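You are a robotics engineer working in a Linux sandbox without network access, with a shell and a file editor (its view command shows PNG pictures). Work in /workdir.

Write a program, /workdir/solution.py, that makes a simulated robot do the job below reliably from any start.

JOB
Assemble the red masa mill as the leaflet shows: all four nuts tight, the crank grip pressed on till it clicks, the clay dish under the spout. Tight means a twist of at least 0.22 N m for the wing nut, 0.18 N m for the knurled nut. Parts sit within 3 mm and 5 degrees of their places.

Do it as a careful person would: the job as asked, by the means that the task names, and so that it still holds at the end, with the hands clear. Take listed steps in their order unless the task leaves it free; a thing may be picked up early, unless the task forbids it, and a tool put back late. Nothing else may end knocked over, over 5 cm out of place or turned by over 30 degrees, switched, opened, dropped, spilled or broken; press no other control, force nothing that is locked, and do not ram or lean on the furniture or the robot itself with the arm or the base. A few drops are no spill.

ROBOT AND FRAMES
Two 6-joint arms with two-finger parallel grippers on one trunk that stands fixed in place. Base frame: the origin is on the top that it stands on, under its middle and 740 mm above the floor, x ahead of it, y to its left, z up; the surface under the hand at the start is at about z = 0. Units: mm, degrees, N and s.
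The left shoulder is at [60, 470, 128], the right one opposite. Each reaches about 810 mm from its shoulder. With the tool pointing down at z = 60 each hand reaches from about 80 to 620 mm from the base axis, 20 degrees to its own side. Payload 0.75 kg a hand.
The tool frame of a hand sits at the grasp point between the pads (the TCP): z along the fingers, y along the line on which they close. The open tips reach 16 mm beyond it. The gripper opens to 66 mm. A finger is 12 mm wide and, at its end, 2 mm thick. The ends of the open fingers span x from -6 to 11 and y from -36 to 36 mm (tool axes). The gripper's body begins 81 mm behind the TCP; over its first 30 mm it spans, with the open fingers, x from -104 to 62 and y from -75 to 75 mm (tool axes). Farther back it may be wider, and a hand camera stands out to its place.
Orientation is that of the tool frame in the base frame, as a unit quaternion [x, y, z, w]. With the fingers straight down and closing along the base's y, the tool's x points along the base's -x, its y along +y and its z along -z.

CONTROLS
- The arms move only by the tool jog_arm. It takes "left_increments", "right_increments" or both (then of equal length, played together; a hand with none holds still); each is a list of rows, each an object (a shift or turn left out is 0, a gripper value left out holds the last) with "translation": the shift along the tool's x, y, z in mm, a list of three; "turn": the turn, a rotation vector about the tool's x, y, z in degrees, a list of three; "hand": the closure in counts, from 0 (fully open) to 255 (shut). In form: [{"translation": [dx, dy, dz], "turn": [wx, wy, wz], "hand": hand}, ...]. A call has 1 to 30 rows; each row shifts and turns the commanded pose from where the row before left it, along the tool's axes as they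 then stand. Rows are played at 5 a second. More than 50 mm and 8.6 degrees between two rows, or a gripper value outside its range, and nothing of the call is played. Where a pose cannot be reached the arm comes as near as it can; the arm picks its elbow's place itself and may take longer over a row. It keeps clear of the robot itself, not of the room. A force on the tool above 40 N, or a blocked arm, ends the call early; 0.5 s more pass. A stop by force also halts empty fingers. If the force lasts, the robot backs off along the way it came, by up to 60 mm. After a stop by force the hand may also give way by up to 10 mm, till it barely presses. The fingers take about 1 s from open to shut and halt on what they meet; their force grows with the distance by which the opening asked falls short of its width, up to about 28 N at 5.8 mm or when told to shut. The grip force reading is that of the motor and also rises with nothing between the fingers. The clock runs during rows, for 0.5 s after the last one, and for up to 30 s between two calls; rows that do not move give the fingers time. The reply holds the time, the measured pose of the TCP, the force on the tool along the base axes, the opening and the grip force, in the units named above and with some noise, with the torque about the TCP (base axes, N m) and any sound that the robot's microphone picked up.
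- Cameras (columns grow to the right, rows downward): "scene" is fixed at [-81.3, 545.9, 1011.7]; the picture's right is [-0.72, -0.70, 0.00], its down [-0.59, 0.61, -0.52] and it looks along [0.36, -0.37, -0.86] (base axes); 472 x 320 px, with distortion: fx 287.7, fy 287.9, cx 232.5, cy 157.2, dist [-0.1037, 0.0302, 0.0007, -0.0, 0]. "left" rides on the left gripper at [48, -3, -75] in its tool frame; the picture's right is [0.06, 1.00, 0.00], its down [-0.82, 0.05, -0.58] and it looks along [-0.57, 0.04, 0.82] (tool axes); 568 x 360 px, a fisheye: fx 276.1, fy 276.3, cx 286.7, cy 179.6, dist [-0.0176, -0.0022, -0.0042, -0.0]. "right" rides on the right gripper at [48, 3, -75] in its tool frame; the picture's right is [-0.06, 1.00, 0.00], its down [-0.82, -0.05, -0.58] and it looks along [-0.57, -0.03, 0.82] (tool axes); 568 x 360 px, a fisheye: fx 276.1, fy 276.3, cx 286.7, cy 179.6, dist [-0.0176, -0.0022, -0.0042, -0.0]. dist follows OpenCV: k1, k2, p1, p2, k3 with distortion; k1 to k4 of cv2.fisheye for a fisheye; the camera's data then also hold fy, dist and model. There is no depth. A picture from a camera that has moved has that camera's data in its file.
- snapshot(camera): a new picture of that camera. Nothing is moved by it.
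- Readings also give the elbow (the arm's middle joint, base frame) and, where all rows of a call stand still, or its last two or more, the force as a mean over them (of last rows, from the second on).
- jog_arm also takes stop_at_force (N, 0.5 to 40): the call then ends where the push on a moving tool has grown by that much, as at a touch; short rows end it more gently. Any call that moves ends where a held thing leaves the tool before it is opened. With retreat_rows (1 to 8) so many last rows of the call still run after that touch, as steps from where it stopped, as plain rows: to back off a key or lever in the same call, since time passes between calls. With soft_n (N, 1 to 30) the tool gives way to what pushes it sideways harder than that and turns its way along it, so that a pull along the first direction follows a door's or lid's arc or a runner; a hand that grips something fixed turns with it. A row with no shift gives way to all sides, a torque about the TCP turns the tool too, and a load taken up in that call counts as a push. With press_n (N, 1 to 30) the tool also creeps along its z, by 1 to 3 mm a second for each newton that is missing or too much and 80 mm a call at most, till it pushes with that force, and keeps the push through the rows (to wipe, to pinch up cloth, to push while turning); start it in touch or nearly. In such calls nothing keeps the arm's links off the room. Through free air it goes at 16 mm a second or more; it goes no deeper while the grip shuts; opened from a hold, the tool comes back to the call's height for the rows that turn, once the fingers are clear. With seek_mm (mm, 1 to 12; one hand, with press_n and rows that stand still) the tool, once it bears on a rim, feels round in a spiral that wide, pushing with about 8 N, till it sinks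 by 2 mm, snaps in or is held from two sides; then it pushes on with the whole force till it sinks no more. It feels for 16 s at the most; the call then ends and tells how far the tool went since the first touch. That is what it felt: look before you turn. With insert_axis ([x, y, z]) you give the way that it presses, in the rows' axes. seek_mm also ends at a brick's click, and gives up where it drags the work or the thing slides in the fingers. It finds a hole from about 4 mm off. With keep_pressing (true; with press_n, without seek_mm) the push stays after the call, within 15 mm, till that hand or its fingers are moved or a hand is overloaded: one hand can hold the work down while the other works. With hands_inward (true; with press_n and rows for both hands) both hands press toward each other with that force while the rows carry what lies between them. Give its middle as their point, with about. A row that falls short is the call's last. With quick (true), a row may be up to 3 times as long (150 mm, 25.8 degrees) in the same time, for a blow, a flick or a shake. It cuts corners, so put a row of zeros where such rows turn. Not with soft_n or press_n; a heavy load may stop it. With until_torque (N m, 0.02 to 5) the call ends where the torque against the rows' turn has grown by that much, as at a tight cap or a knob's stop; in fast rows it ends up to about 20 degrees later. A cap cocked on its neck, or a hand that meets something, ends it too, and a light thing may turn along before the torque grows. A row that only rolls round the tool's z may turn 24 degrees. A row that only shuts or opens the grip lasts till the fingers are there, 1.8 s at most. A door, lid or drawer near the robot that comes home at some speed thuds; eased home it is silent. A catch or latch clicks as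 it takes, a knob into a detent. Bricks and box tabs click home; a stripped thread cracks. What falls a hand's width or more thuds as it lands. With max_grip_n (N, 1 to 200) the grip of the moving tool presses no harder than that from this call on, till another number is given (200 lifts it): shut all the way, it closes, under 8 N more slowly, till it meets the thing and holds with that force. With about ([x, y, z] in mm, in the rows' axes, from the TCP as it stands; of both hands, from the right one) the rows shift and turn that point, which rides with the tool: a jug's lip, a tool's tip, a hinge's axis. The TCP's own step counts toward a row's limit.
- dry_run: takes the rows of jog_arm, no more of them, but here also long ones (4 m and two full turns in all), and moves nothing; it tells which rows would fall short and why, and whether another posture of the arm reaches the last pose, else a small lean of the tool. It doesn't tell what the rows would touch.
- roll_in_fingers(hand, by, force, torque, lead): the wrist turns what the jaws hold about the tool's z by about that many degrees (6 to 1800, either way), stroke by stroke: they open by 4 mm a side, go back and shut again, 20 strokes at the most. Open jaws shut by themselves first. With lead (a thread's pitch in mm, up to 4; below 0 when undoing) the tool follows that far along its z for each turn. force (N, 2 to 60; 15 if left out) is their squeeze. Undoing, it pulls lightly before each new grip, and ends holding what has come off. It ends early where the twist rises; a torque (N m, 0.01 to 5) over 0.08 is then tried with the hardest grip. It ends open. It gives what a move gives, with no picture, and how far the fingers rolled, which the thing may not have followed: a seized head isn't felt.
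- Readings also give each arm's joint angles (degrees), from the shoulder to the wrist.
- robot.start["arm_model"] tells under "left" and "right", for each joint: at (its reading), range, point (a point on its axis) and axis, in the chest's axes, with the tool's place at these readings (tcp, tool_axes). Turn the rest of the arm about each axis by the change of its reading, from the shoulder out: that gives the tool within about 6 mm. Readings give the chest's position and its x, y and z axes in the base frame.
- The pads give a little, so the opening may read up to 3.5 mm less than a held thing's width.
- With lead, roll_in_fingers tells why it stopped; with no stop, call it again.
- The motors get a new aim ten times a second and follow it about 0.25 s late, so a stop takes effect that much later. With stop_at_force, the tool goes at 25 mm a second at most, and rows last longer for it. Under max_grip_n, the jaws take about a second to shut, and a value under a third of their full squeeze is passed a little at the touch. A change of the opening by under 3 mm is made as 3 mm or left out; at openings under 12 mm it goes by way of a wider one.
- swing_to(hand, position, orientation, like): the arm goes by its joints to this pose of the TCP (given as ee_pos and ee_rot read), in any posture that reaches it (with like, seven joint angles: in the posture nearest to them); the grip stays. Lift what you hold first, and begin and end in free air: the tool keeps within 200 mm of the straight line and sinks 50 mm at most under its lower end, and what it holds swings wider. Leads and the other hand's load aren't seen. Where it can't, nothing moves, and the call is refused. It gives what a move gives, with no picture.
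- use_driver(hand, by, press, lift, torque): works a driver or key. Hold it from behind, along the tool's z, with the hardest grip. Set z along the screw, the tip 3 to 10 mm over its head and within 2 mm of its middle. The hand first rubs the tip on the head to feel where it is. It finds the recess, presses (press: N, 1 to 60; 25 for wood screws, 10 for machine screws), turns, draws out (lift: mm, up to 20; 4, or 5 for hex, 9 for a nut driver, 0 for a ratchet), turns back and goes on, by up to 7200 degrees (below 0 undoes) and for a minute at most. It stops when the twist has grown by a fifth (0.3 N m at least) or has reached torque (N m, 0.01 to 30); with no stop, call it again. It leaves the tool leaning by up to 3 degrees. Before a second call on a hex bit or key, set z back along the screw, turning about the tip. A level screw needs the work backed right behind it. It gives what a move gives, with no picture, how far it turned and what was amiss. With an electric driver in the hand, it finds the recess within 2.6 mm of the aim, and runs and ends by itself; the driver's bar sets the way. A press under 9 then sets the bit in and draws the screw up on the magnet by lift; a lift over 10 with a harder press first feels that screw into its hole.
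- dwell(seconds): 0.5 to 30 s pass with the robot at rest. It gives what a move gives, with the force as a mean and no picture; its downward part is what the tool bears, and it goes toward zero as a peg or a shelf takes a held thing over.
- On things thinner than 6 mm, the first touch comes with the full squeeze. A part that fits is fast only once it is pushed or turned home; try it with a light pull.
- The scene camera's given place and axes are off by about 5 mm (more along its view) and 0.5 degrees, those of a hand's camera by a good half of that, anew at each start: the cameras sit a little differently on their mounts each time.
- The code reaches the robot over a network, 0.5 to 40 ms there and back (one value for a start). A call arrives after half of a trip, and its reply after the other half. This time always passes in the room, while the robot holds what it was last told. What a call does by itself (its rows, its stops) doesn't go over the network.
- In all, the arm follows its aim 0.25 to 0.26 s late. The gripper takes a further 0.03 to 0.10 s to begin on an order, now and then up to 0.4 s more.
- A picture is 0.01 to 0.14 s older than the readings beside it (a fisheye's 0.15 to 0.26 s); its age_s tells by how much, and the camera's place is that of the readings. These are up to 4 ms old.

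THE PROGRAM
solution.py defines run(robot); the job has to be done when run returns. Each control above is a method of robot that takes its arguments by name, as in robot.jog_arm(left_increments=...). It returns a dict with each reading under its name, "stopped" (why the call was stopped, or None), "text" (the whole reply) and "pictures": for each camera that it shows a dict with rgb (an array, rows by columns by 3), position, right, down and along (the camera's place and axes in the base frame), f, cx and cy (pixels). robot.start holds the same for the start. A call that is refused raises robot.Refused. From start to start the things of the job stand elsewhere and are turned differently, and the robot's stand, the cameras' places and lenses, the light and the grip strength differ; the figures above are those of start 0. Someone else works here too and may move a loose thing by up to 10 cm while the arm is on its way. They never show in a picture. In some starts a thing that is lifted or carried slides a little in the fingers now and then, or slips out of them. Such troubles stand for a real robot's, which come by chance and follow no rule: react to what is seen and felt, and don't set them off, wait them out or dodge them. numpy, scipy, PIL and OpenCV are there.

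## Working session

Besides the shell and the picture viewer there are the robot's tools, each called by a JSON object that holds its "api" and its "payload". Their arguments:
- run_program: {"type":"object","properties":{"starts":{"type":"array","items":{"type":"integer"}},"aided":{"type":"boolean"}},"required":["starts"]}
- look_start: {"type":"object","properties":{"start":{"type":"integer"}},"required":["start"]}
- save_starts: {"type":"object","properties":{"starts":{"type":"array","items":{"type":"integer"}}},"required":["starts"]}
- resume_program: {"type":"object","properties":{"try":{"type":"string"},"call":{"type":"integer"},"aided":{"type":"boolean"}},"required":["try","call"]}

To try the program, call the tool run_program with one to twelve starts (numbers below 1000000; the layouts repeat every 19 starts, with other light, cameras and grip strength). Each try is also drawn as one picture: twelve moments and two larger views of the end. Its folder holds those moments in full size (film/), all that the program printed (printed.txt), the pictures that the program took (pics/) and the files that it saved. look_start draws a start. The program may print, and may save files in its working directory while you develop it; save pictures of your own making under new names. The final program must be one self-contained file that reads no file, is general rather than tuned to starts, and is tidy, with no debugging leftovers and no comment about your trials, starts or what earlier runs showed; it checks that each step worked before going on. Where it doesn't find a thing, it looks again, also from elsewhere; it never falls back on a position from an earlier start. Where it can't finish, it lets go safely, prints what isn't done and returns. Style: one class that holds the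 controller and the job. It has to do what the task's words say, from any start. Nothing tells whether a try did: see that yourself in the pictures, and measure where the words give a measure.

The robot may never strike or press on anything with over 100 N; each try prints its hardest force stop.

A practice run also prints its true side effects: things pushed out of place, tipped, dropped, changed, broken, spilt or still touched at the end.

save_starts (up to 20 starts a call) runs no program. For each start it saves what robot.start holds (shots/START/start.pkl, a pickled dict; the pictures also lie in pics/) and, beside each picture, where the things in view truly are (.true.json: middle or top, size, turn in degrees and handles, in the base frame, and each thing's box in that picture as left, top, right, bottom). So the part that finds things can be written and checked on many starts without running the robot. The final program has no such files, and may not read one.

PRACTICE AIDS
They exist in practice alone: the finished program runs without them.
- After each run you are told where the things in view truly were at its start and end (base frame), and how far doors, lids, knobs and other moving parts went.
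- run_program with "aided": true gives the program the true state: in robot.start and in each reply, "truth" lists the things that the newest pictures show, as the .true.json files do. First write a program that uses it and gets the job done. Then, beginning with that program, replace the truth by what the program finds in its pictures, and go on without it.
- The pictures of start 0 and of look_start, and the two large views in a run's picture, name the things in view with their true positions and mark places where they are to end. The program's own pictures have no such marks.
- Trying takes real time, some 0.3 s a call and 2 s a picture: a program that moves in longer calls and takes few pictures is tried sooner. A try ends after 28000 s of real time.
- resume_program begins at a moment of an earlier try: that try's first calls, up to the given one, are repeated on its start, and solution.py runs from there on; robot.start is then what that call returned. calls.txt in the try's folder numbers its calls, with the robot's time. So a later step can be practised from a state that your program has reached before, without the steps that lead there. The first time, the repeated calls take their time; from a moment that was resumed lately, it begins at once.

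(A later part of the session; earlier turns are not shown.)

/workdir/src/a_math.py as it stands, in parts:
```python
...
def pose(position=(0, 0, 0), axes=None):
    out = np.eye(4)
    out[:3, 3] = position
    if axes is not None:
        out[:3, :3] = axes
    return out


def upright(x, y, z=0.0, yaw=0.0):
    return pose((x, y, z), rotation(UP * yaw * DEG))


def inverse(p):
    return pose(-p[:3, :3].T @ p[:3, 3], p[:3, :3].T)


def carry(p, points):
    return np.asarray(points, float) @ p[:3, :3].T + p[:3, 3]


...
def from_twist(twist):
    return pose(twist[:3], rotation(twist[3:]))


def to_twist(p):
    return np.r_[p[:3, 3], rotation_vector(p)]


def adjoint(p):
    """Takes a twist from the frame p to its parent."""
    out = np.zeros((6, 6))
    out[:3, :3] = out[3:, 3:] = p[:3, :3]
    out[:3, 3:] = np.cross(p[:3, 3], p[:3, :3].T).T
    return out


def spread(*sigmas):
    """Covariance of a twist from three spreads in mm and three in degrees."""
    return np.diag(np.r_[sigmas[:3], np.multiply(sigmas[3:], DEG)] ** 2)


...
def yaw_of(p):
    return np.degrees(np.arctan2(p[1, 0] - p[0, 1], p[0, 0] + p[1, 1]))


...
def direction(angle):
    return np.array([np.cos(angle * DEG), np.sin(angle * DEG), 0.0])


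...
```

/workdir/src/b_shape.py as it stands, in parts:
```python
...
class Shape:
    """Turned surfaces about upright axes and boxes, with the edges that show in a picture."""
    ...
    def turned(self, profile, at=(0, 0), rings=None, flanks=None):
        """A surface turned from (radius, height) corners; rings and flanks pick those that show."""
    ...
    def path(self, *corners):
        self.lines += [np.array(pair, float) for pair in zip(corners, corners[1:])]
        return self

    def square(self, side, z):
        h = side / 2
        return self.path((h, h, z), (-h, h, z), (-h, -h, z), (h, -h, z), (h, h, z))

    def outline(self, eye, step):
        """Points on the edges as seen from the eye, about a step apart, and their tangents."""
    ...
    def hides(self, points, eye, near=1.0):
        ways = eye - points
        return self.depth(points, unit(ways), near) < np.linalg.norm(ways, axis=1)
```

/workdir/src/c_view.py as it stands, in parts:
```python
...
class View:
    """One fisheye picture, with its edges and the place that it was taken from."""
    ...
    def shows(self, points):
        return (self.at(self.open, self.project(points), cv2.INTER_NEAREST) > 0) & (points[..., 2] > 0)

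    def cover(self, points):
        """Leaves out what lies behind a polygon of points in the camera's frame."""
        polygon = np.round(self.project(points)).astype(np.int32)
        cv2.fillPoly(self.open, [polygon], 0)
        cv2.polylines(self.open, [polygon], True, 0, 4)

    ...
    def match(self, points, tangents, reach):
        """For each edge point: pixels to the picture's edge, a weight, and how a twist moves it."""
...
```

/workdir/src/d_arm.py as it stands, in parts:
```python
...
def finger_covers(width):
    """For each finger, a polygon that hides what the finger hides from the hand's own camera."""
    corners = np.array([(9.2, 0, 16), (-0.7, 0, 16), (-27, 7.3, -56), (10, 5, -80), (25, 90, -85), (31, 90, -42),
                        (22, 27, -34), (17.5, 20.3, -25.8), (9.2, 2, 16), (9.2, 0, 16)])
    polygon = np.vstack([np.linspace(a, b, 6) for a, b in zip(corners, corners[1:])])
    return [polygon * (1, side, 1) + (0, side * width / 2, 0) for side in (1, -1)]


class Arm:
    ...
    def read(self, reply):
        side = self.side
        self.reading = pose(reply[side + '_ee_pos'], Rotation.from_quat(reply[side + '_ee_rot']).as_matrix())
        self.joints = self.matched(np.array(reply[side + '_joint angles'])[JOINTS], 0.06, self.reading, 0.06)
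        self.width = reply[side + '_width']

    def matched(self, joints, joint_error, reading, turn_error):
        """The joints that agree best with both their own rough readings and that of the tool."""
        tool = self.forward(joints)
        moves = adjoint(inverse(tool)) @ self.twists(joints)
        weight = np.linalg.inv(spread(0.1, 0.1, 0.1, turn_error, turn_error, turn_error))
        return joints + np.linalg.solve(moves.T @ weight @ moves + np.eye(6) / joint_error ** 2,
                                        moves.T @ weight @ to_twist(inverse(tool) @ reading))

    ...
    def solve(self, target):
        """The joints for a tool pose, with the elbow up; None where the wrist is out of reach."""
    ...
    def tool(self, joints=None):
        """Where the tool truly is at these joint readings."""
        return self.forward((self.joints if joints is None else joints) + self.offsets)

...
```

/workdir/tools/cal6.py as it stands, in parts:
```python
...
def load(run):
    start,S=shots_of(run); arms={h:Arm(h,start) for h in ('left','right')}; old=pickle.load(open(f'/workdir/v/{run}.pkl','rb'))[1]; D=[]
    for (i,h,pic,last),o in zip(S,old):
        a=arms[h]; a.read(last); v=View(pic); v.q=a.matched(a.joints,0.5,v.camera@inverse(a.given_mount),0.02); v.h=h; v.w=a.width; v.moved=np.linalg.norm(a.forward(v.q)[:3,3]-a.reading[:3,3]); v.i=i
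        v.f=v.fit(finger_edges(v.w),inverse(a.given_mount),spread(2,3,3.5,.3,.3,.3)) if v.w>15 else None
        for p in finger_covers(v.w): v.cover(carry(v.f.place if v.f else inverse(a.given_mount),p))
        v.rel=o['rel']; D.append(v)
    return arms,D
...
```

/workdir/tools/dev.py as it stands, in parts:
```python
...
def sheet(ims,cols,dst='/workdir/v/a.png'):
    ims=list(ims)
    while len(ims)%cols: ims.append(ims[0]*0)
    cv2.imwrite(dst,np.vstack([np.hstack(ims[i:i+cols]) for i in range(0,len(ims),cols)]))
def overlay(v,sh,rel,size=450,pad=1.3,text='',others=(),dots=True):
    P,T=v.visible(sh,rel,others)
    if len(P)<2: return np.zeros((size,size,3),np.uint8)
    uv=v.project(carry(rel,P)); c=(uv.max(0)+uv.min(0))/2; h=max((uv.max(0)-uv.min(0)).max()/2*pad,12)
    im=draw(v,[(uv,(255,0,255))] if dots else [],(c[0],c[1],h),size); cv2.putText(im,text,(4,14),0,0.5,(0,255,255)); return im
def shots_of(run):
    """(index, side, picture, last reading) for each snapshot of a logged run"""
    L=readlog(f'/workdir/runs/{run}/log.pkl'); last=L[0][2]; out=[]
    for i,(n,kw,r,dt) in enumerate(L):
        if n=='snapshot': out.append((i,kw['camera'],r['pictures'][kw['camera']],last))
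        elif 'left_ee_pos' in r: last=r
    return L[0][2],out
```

View /workdir/v/a.png

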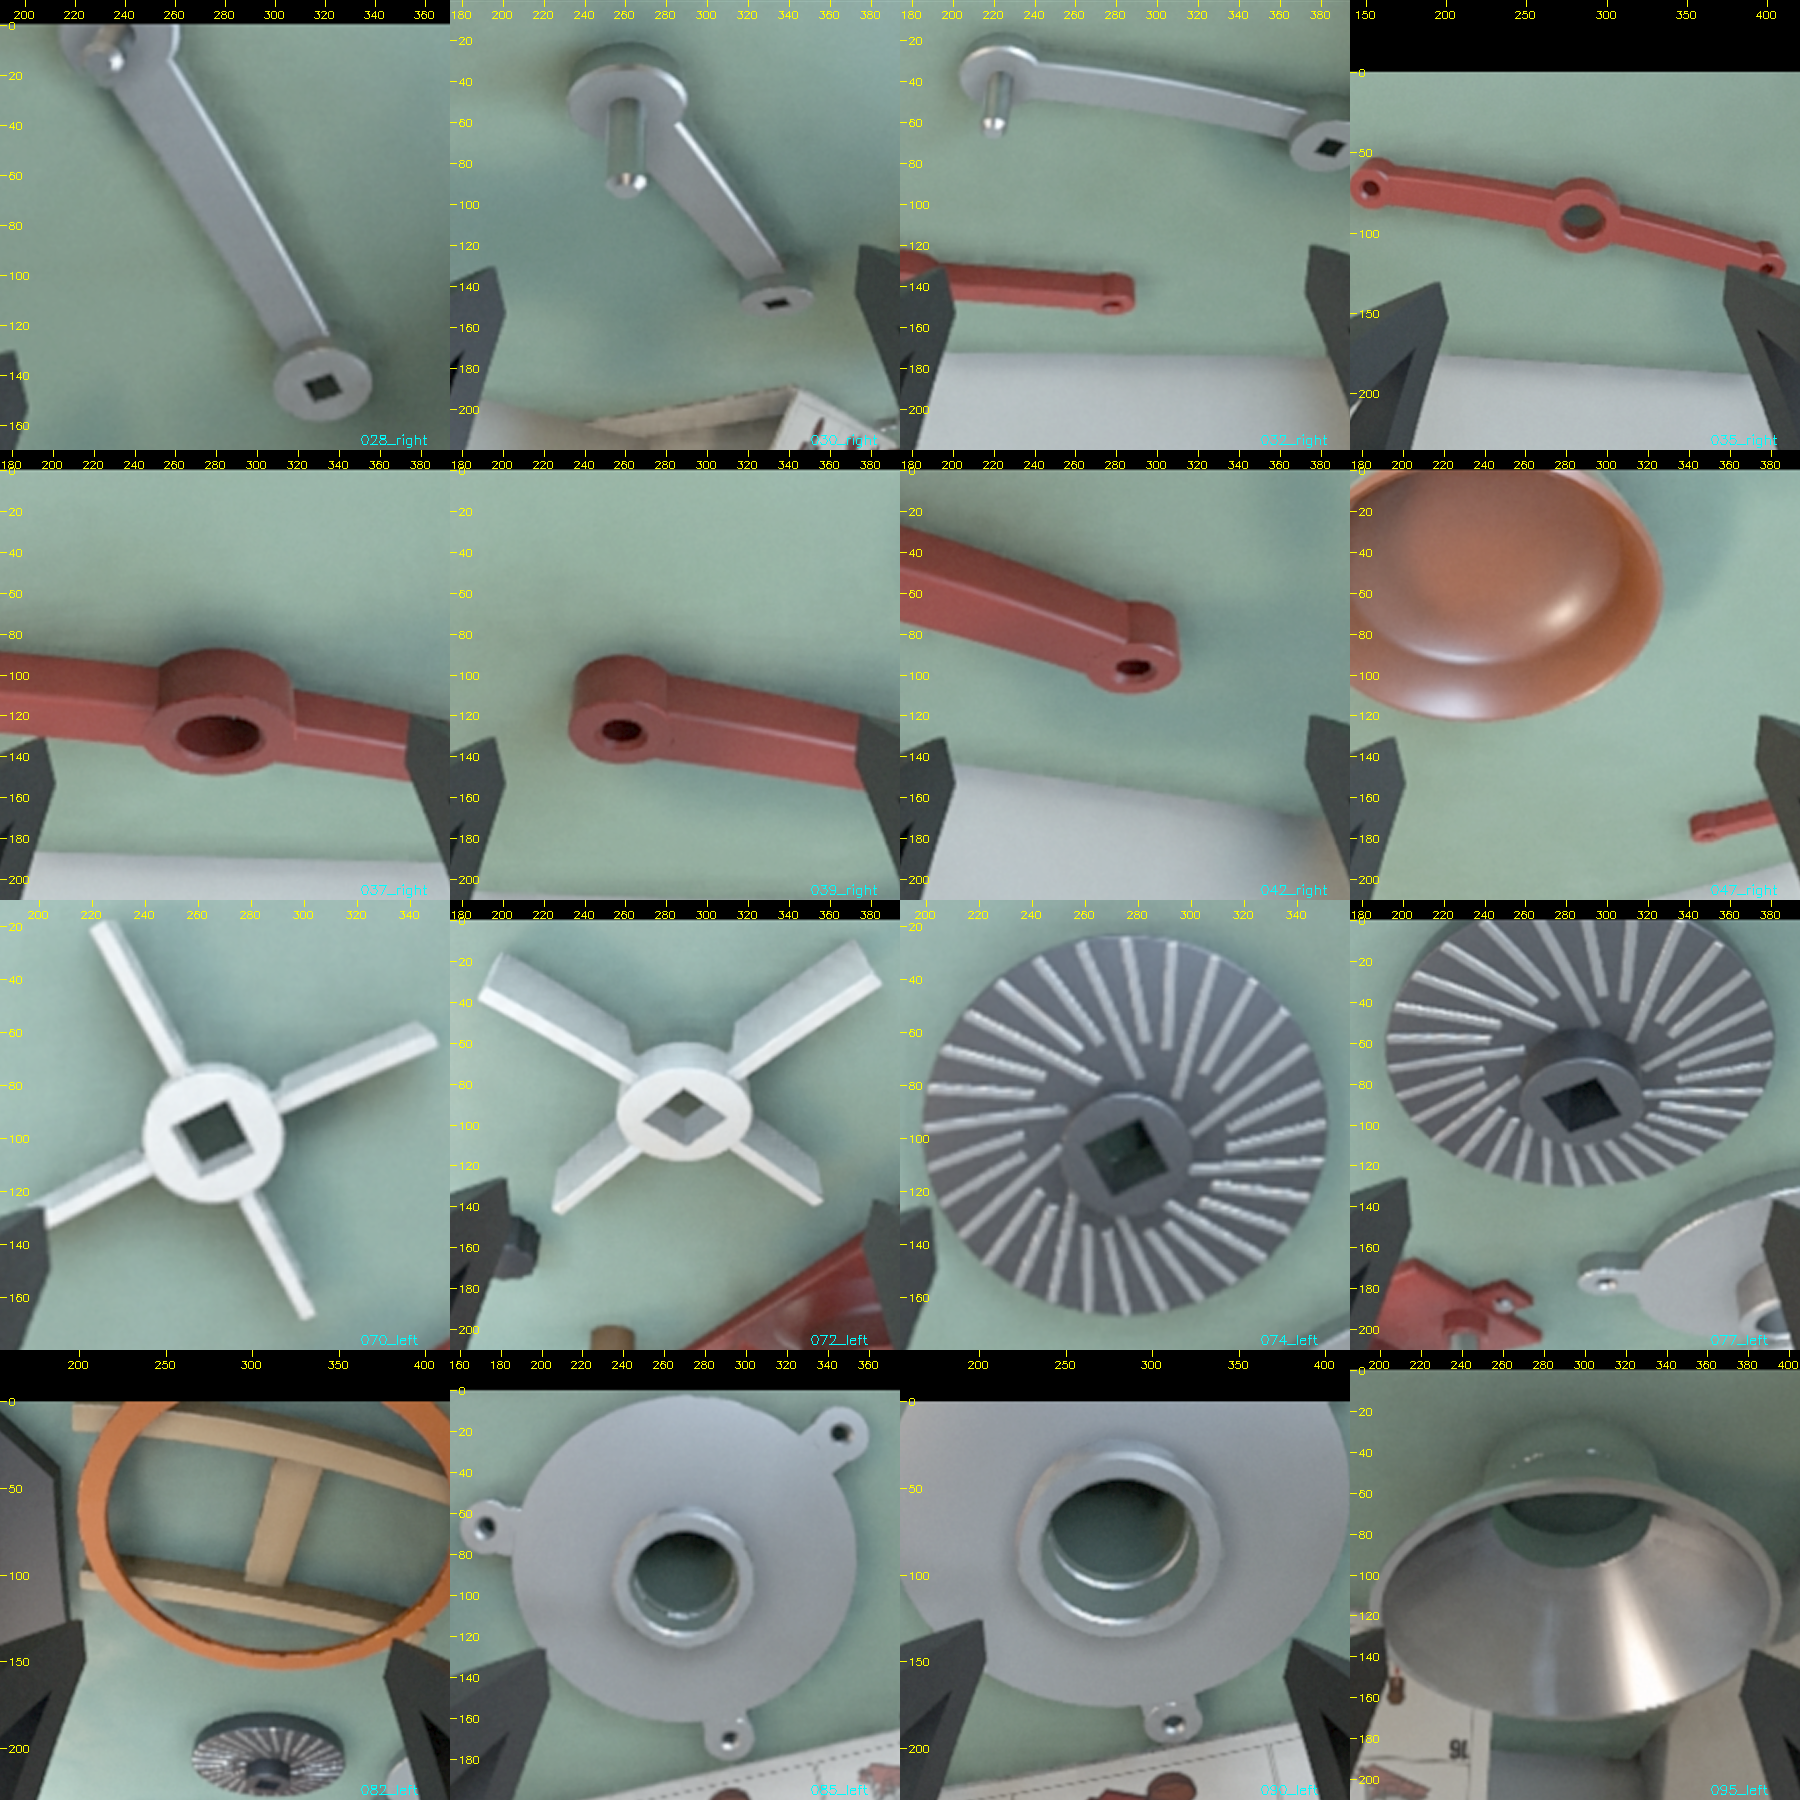

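```bash
cd /workdir && cat > tools/fit_parts.py <<'EOF'
import os; os.environ['OPENBLAS_NUM_THREADS']='1'
exec(open('/workdir/tools/dev.py').read())
cal,M4=pickle.load(open('/workdir/v/cal6.pkl','rb'))[1][0]
def all_shots(runs):
    out=[]
    for run in runs:
        start,S=shots_of(run); arms={h:Arm(h,start) for h in cal}
        for i,h,pic,last in S:
            if h=='scene': continue
            a=arms[h]; a.offsets,a.mount=cal[h]; a.read(last); cam=pose(pic['position'],Rotation.from_matrix(np.array([pic['right'],pic['down'],pic['along']]).T).as_matrix())
            q=a.matched(a.joints,0.5,cam@inverse(a.given_mount),0.02)
            if q[2]>20: out.append((f'{run[:3]}:{i}{h[0]}',pic,a.tool(q)@a.mount,a.width,a.mount))
    return out
def view_of(s):
    v=View(s[1]); v.rgb=s[1]['rgb']; v.camera=s[2]; v.name=s[0]
    for p in finger_covers(s[3]): v.cover(carry(inverse(s[4]),p))
    return v
FL=np.linalg.inv(spread(.35,.35,.35,.12,.12,.12))
def fit_part(make,par,free,T,shots,far=260,most=10,reaches=(8,8,6,6,4,4,3,3,2.5,2.5,2.5),zsig=1.5,psig=2.5,yaw=True,show=4,others=(),only=None):
    par=dict(par); p0=dict(par); T0=T.copy(); sh=make(**par); probe=view_of(shots[0]); cand=[]
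    for s in shots:
        if only and s[0] not in only: continue
        rel=inverse(s[2])@T; P=sh.outline(inverse(rel)[:3,3],6)[0]; Pc=carry(rel,P); d=np.linalg.norm(Pc.mean(0))
        if d<far and probe.shows(Pc).mean()>0.4: cand.append((d,s))
    cand.sort(key=lambda c:c[0]); V=[view_of(s) for d,s in cand[:most]]; loc=[np.eye(4) for v in V]; free=free.split(); m=len(free); N=m+4
    for it,reach in enumerate(reaches):
        sh=make(**par); sh2=[make(**{**par,k:par[k]+1e-4}) for k in free]; H=np.zeros((N,N)); g=np.zeros(N); back=[]; sup=[]
        for v,l in zip(V,loc):
            rel=l@inverse(v.camera)@T; eye=inverse(rel)[:3,3]; step=np.clip(np.linalg.norm(eye)/160,.5,3); P,Tn=sh.outline(eye,step); ok=v.shows(carry(rel,P)); ok[ok]=~sh.hides(P[ok],eye); R=rel[:3,:3]
            for o,To in others: ok[ok]=~o.hides(carry(inverse(To)@T,P[ok]),(inverse(To)@v.camera)[:3,3])
            if ok.sum()<5: back.append(None); sup.append(0); continue
            gap,w,mv=v.match(carry(rel,P[ok]),Tn[ok]@R.T,reach); sup.append(np.mean(w*np.exp(-gap**2))); w=w/(1+(4*gap/reach)**2)**2; Jf=np.zeros((len(gap),N))
            if it>1:
              for j,s2 in enumerate(sh2):
                P2=s2.outline(eye,step)[0]
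                if len(P2)==len(P): Jf[:,j]=(((P2-P)[ok]/1e-4)@R.T*mv[:,:3]).sum(1)
            Jf[:,m:]=mv@adjoint(rel)[:,[0,1,2,5]]; Hv=mv.T@(mv*w[:,None])+FL; C=mv.T@(Jf*w[:,None]); bv=mv.T@(w*gap)-FL@to_twist(l)
            H+=Jf.T@(Jf*w[:,None])-C.T@np.linalg.solve(Hv,C); g+=Jf.T@(w*gap)-C.T@np.linalg.solve(Hv,bv); back.append((Hv,C,bv))
        sg=np.r_[[psig]*m,10,10,zsig,(5 if yaw else .01)*DEG]; e=to_twist(inverse(T)@T0)[[0,1,2,5]]; H+=np.diag(1/sg**2); g+=np.r_[[p0[k]-par[k] for k in free],e]/sg**2
        dx=np.linalg.solve(H,g)
        for j,k in enumerate(free): par[k]+=dx[j]
        T=T@from_twist(np.r_[dx[m:m+3],0,0,dx[m+3]]); loc=[l if b is None else from_twist(np.linalg.solve(b[0],b[2]-b[1]@dx))@l for l,b in zip(loc,back)]
    C=np.sqrt(np.diag(np.linalg.inv(H))); print(make.__name__,' '.join(f'{k}={par[k]:.1f}'+(f'({C[i]:.1f})' if C[i]>.25 else '') for i,k in enumerate(free)),'| at',T[:3,3].round(1),'d',(T-T0)[:3,3].round(1),'sz %.1f yaw %.1f'%(C[m+2],yaw_of(T)),'sup',np.round(sup,1))
    sh=make(**par); return par,T,[overlay(v,sh,l@inverse(v.camera)@T,text=v.name) for v,l in list(zip(V,loc))[:show]]
def bush(rf,zf,h,rb,rc,ri): return Shape().turned([(ri,0),(rb,0),(rb,zf),(rf,zf),(rf,h),(rc,h),(ri,h-(rc-ri)),(ri,0)],rings=(1,3,4,6),flanks=(1,3))
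def worm(r,h,a): return Shape().turned([(0,0),(r,0),(r,h),(0,h)],rings=(2,),flanks=()).square(a,h)
def wingnut(r,h,ri,t,x0,x1,x2,x3,z0,z1,z2,z3,z4):
    s=Shape().turned([(ri,0),(r,0),(r,h),(ri,h),(ri,0)],rings=(1,2,3),flanks=(1,))
    for x in (1,-1):
        for y in (t,-t): s.path(*[(x*a,y,b) for a,b in ((r,z0),(x0,z1),(x1,z2),(x1,z3),(x2,z4),(x3,z4),(r,h))])
        s.path((x*x1,t,z3),(x*x1,-t,z3)); s.box((min(x*8,x*(x1-1)),-t,z2-2),(max(x*8,x*(x1-1)),t,h+3),edges=''); s.box((min(x*x3,x*x2),-t,z2),(max(x*x3,x*x2),t,z4),edges='')
    return s
def knurled(r,h,hd): return Shape().turned([(0,0),(r,0),(r,h),(r-4,hd-1.2),(0,hd)],rings=(1,2),flanks=(1,))
def grip(r0,r1,z1,r2,z2,r3,z3,r4,h): return Shape().turned([(0,0),(r0,0),(r1,z1),(r2,z2),(r3,z3),(r4,h),(0,h)],rings=(1,3,4,5),flanks=(1,2,3,4))
def spindle(a,za,r,zr,b,zb,rt,h):
    s=Shape().turned([(0,h),(rt,h),(rt,zb)],rings=(1,)).turned([(0,zr),(r,zr),(r,za)],rings=(1,))
    return s.box((-a/2,-a/2,25),(a/2,a/2,za),edges='z').square(a,za).box((-b/2,-b/2,zr),(b/2,b/2,zb),edges='z').square(b,zb)
def block(x0,x1,y,h,xb,wb,lb,hb): return Shape().box((x0,-y,0),(x1,y,h)).box((xb-wb,-lb,h),(xb+wb,lb,hb))
def washer(r,ri,h): return Shape().turned([(ri,0),(r,0),(r,h),(ri,h),(ri,0)],rings=(1,2,3),flanks=())
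def crank(r,h,a,w,hb,L,rb,hp,rp,zp):
    s=Shape().turned([(0,0),(r,0),(r,h),(0,h)]).square(a,h).box((r-2,-w,0),(L-rb+2,w,hb),edges='x')
    return s.turned([(0,0),(rb,0),(rb,hp),(rp,hp),(rp,zp),(0,zp)],(L,0),rings=(1,2,4))
def bridge(r,h,ri,w,zb,hb,L,re,rh):
    s=Shape().turned([(ri,0),(r,0),(r,h),(ri+1,h),(ri,h-1),(ri,0)],rings=(1,2,4),flanks=(1,))
    for x in (1,-1): s.turned([(rh,0),(re,0),(re,h),(rh+1,h),(rh,h-1),(rh,0)],(x*L,0),rings=(1,2,4),flanks=(1,)).box((min(x*15,x*(L-8)),-w,zb),(max(x*15,x*(L-8)),w,hb),edges='x')
    return s
def dish(r,h,r1,z1,r0): return Shape().turned([(0,0),(r0,0),(r1,z1),(r,h),(r-3,h),(r1-3,z1+1),(r0-2,4),(0,4)],rings=(1,2,3),flanks=(1,2))
def wiper(r,z0,h,a,t,L,hb,x0):
    s=Shape().turned([(0,z0),(r,z0),(r,h),(0,h)]).square(a,h)
    for k in range(4): s.box((x0,-t,0),(L,t,hb),upright(0,0,0,90*k))
    return s
def plate(r,h0,rh,h,a): return Shape().turned([(0,0),(r,0),(r,h0),(rh,h0),(rh,h),(0,h)],rings=(1,2,4)).square(a,h)
def gasket(r,ri,h): return Shape().turned([(ri,0),(r,0),(r,h),(ri,h),(ri,0)],flanks=())
def upper(r,z0,h0,rc,h,ri,Rs,re,rh,ze,zel):
    s=Shape().turned([(ri,0),(r-14,0),(r-14,z0),(r,z0),(r,h0),(rc,h0),(rc,h),(ri,h),(ri,0)],rings=(3,4,6,7),flanks=(5,))
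    for a in (0,120,240): s.turned([(rh,zel),(re,zel),(re,ze),(rh,ze),(rh,zel)],Rs*direction(a)[:2],rings=(2,3),flanks=())
    return s
def hopper(rn,zn,r,h,t,ri): return Shape().turned([(ri,0),(rn,0),(rn,zn),(r,h),(r-t,h),(ri,zn),(ri,0)],rings=(1,3,4,5),flanks=(1,2))
JOBS=dict(
 bronze=(bush,dict(rf=15,zf=12,h=22,rb=10,rc=7.3,ri=6.3),'rf zf h rb ri',(342,-54,0,0),dict(yaw=False)),
 nylon=(bush,dict(rf=15,zf=12,h=24,rb=10,rc=7.3,ri=6.3),'rf zf h rb ri',(363,-104,0,0),dict(yaw=False)),
 worm=(worm,dict(r=13,h=34,a=15),'r a',(304,-121,0,-96),dict(zsig=3)),
 knurled=(knurled,dict(r=14.5,h=20,hd=24),'r h',(243,55,0,0),dict(yaw=False,zsig=.3,reaches=(30,30,20,12,8,8,6,4,3,3,3))),
 grip=(grip,dict(r0=10.5,r1=11,z1=28,r2=13,z2=38,r3=11,z3=47,r4=7,h=50),'r0 r1 z1 r2 z2 r3 z3 r4 h',(308,-3,0,0),dict(yaw=False,zsig=.3,reaches=(20,20,12,8,8,6,4,3,3,3))),
 wing=(wingnut,dict(r=7,h=10,ri=3,t=1.7,x0=13,x1=17,x2=15.5,x3=11.5,z0=3,z1=6,z2=13,z3=17,z4=19),'r h ri t x0 x1 x2 x3 z0 z1 z2 z3 z4',(226,-111,0,-18),dict(zsig=.5,only=('005:8r','005:10r','005:4r','005:6r'))),
 spindle=(spindle,dict(a=14,za=95,r=6,zr=152,b=9,zb=165,rt=3,h=182),'a za r zr b zb rt h',(166,-300,7,-64),dict(zsig=.01,far=300,psig=5,reaches=(10,10,10,8,8,6,4,3,3,3))),
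 washer=(washer,dict(r=12,ri=3.5,h=3),'r ri',(144,-256,37,0),dict(yaw=False,far=330)),
 block=(block,dict(x0=-65,x1=28,y=35,h=26,xb=-49,wb=4.5,lb=24,hb=37),'x0 x1 y h xb wb lb hb',(166,-300,0,-64),dict(far=330,zsig=.3,psig=6,reaches=(12,12,12,10,8,8,6,4,3,3,3))),
 crank=(crank,dict(r=14,h=12,a=9.5,w=7,hb=7,L=110,rb=13,hp=8,rp=4,zp=29),'r h a w hb L rb hp rp zp',(495.7,-35.8,0,-96),{}),
 bridge=(bridge,dict(r=18,h=14,ri=10.3,w=9,zb=0,hb=13,L=108,re=12,rh=4.5),'r h ri w zb hb L re rh',(616,-201,0,-98),{}),
 dish=(dish,dict(r=54,h=39,r1=47,z1=14,r0=35),'r h r1 z1 r0',(340,-288,0,0),dict(yaw=False,far=400,zsig=.3)),
 wiper=(wiper,dict(r=16,z0=9,h=18,a=15,t=2,L=56,hb=17,x0=17),'r z0 h a t L hb x0',(247,170,0,-13),{}),
 plate=(plate,dict(r=50,h0=11,rh=15,h=24,a=15),'r h0 rh h a',(284,328,0,-93),{}),
 gasket=(gasket,dict(r=69.5,ri=59.5,h=4),'r ri h',(243,505,14,0),dict(yaw=False,far=330)),
 upper=(upper,dict(r=72,z0=4,h0=14,rc=25,h=30,ri=20,Rs=86,re=11,rh=4,ze=14,zel=4),'r z0 h0 rc h ri Rs re rh ze',(452,352,0,0),dict(far=300,psig=4,zsig=.5,reaches=(12,12,10,8,8,6,4,3,3,3))),
 hopper=(hopper,dict(rn=28,zn=20,r=62.5,h=70,t=2.5,ri=25.5),'rn zn r h t ri',(456,579,0,0),dict(yaw=False,far=330)),
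)
if __name__=='__main__':
    shots=all_shots(['005_start4','006_start4','004_start4']); ims=[]
    for name in sys.argv[1:]:
        make,par,free,T,kw=JOBS[name]; ims+=(fit_part(make,par,free,upright(*T),shots,**kw)[2]+[np.zeros((450,450,3),np.uint8)]*4)[:4]
    sheet(ims,4)
EOF
time python tools/fit_parts.py bronze nylon worm wing
```

```text
bush rf=15.8 zf=11.4 h=21.0 rb=10.6 ri=5.8 | at [341.6 -51.7   0.4] d [-0.4  2.3  0.4] sz 0.3 yaw -0.0 sup [0.7 0.6 0.8 0.7 0.7 0.6 0.5 0.3]
bush rf=14.7 zf=13.3 h=22.9 rb=9.6 ri=6.3 | at [ 362.8 -102.5    0.3] d [-0.2  1.5  0.3] sz 0.3 yaw -0.0 sup [0.9 0.8 0.7 0.8 0.8 0.8 0.8]
worm r=12.4 a=14.2 | at [ 303.3 -119.4   -0.8] d [-0.7  1.6 -0.8] sz 0.3 yaw -95.9 sup [0.9 0.7 0.6 0.7 0.7 0.6 0.6 0.7]
wingnut r=7.0(2.5) h=10.0(2.5) ri=3.0(2.5) t=1.7(2.5) x0=13.0(2.5) x1=17.0(2.5) x2=15.5(2.5) x3=11.5(2.5) z0=3.0(2.5) z1=6.0(2.5) z2=13.0(2.5) z3=17.0(2.5) z4=19.0(2.5) | at [ 226. -111.    0.] d [0. 0. 0.] sz 0.5 yaw -18.0 sup []
real	0m2.305s
user	0m1.982s
sys	0m0.310s
```

View /workdir/v/a.png

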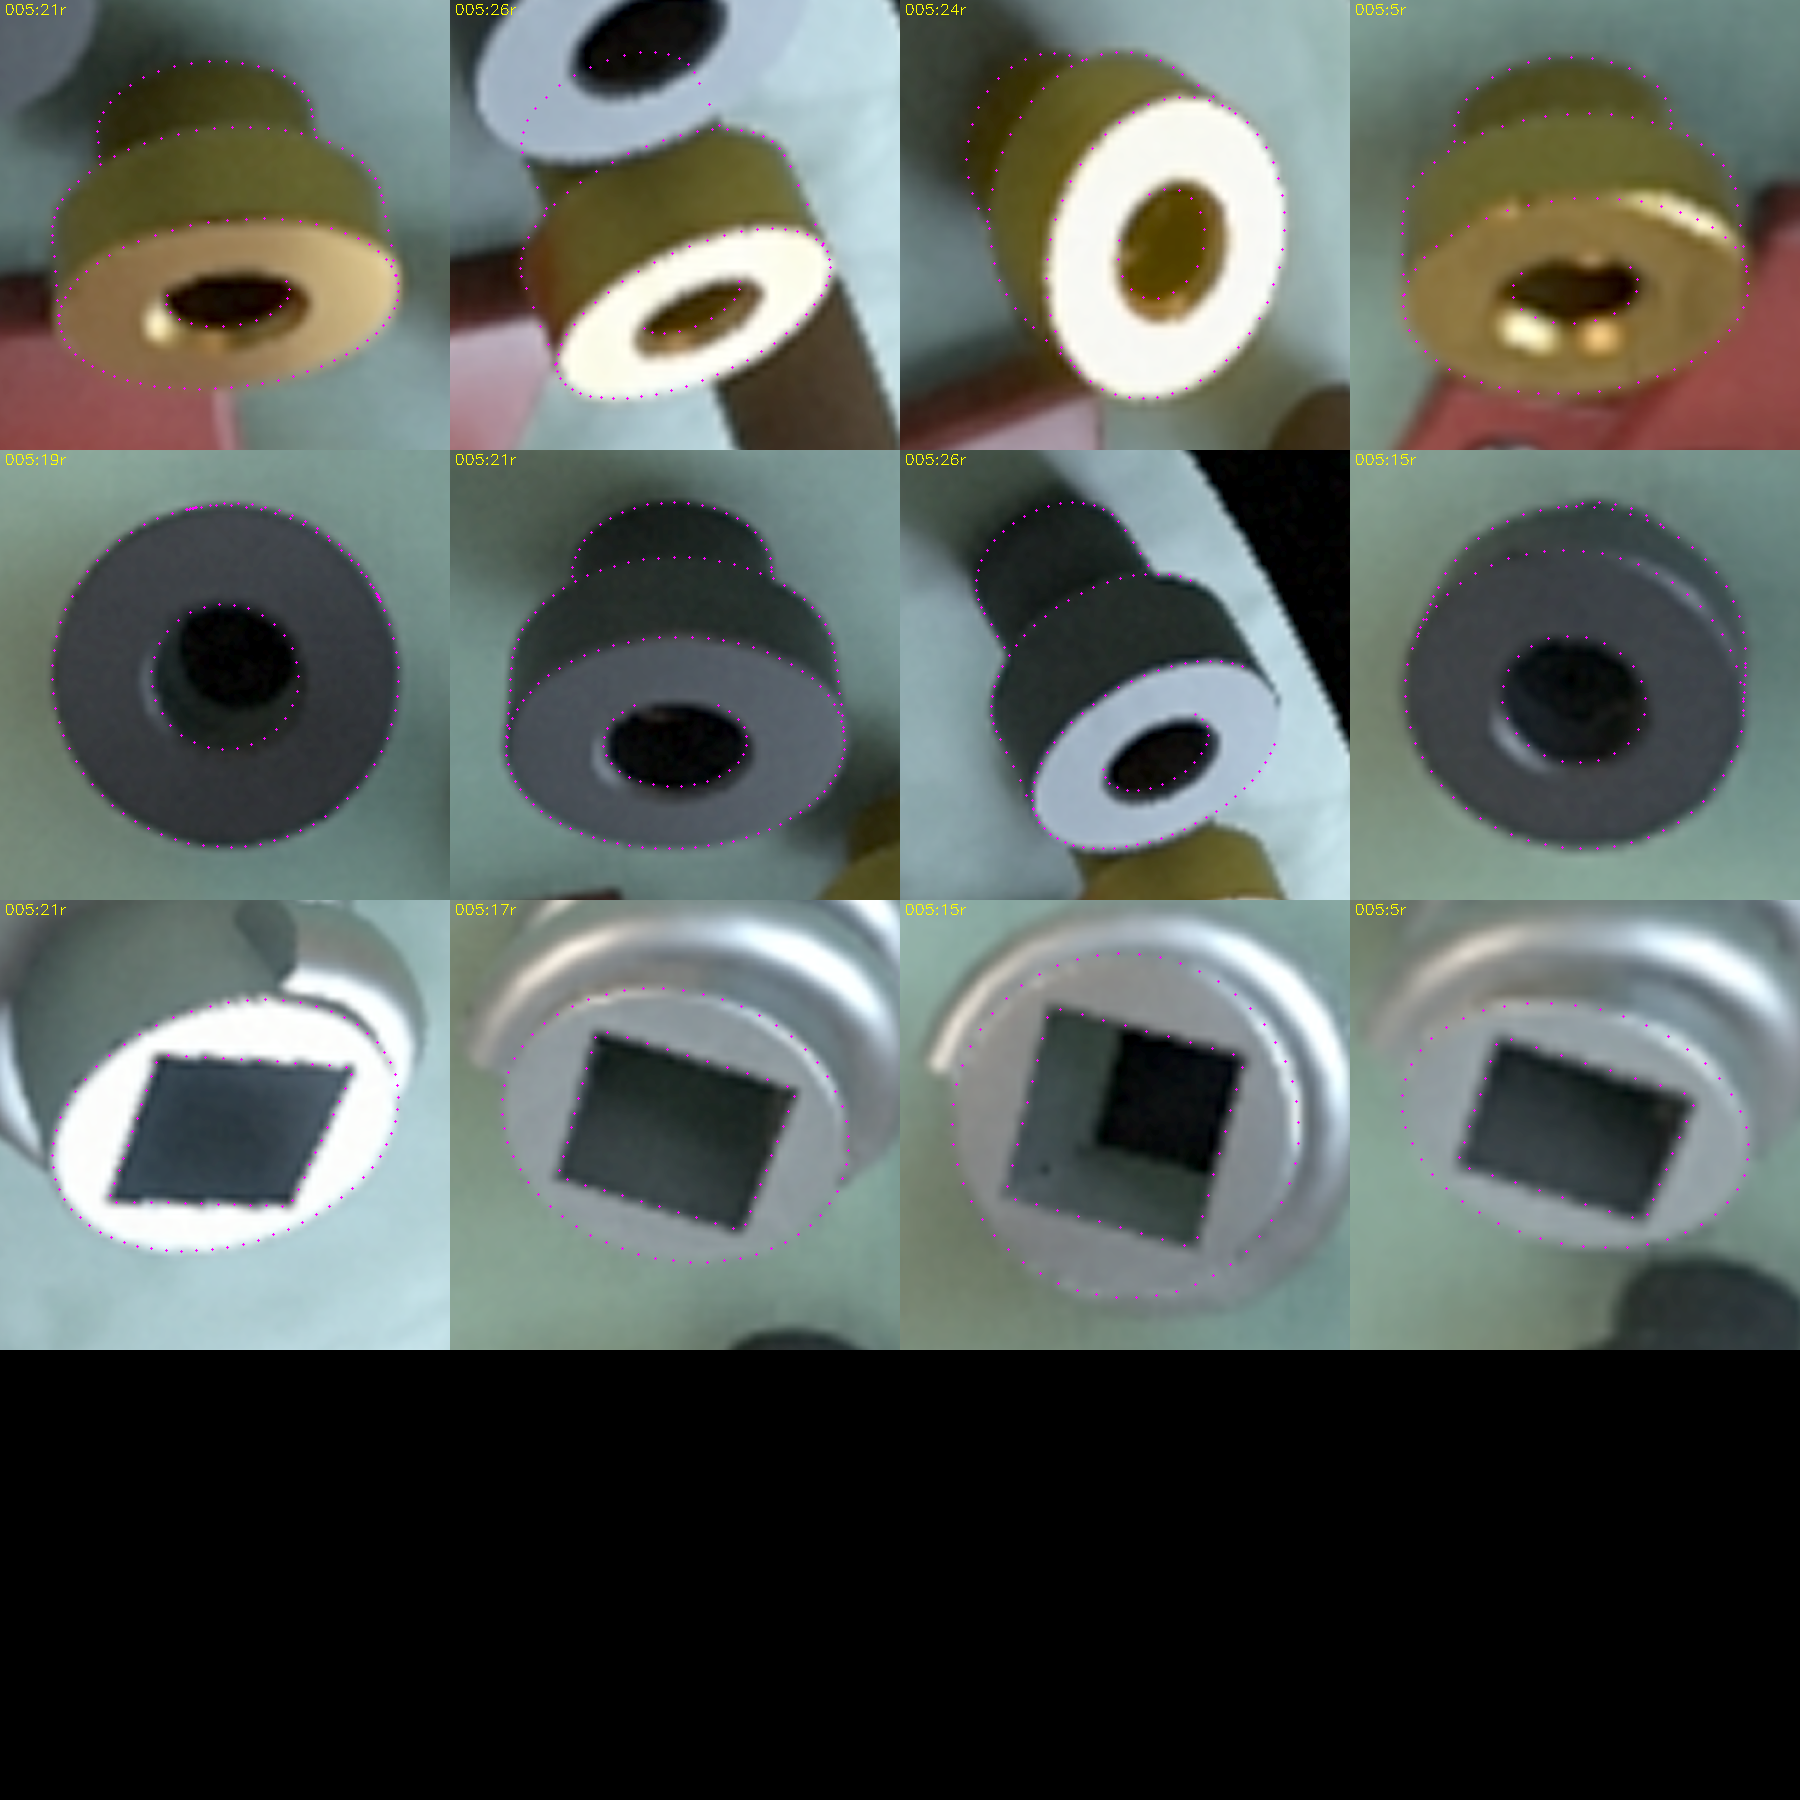

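```bash
cd /workdir && sed -i "s/only=('005:8r','005:10r','005:4r','005:6r')/only=('005:7r','005:9r','005:5r')/; s/(226,-111,0,-18)/(226,-109.5,0,-18)/" tools/fit_parts.py && python tools/fit_parts.py wing knurled grip spindle && cp v/a.png v/b.png && python tools/fit_parts.py washer block crank bridge
```

```text
wingnut r=7.1(0.7) h=9.8(1.6) ri=3.0(1.2) t=1.8(0.5) x0=12.9(2.2) x1=16.6(1.4) x2=15.5(2.4) x3=11.5(2.3) z0=3.0(2.5) z1=6.1(2.4) z2=13.1(2.3) z3=17.0(2.3) z4=19.1(2.2) | at [ 225.4 -109.1    0. ] d [-0.6  0.4  0. ] sz 0.5 yaw -17.8 sup [0. 0. 0.]
knurled r=14.1(0.4) h=15.7(0.4) | at [244.8  53.7  -0.1] d [ 1.8 -1.3 -0.1] sz 0.3 yaw 0.0 sup [0.  0.  0.1 0.1 0.2 0.2 0.  0. ]
grip r0=10.6 r1=10.8 z1=26.7(1.5) r2=13.3 z2=38.6(0.3) r3=10.3 z3=48.0(0.3) r4=7.2 h=50.1(0.3) | at [304.6  -1.4  -0. ] d [-3.4  1.6 -0. ] sz 0.2 yaw -0.0 sup [0.3 0.2 0.2 0.1 0.1 0.1 0.4 0.1 0.5 0.1]
spindle a=14.1 za=89.7(0.6) r=5.8 zr=153.2(0.4) b=8.4 zb=166.4(0.3) rt=2.7 h=180.5(0.4) | at [ 166.  -299.5    7. ] d [-0.   0.5 -0. ] sz 0.0 yaw -63.8 sup [0.7 0.6 0.5 0.7 0.7 0.6]
washer r=11.9 ri=3.4 | at [ 144.3 -254.4   34.5] d [ 0.3  1.6 -2.5] sz 0.6 yaw -0.0 sup [0.6 0.8 0.7 0.3 0.8]
block x0=-69.0(3.3) x1=30.3(3.3) y=34.8 h=27.3(0.3) xb=-48.0(3.3) wb=5.1 lb=24.4 hb=35.8(0.4) | at [ 166.1 -297.6   -0.1] d [ 0.1  2.4 -0.1] sz 0.3 yaw -63.6 sup [0.7 0.7 0.6 0.6]
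crank r=14.1 h=14.0 a=8.4 w=6.6 hb=8.2 L=111.1(0.4) rb=12.5 hp=8.9 rp=3.3 zp=28.4(0.3) | at [495.1 -33.3  -0.6] d [-0.6  2.5 -0.6] sz 0.4 yaw -95.8 sup [0.5 0.7 0.6 0.6 0.5 0.6]
bridge r=18.9 h=13.0 ri=10.3 w=9.0 zb=0.9 hb=12.0 L=107.7(0.3) re=11.9 rh=4.2 | at [ 615.6 -197.7    0.1] d [-0.4  3.3  0.1] sz 0.3 yaw -98.2 sup [0.9 0.8 0.9 0.8 0.8 0.9]
```

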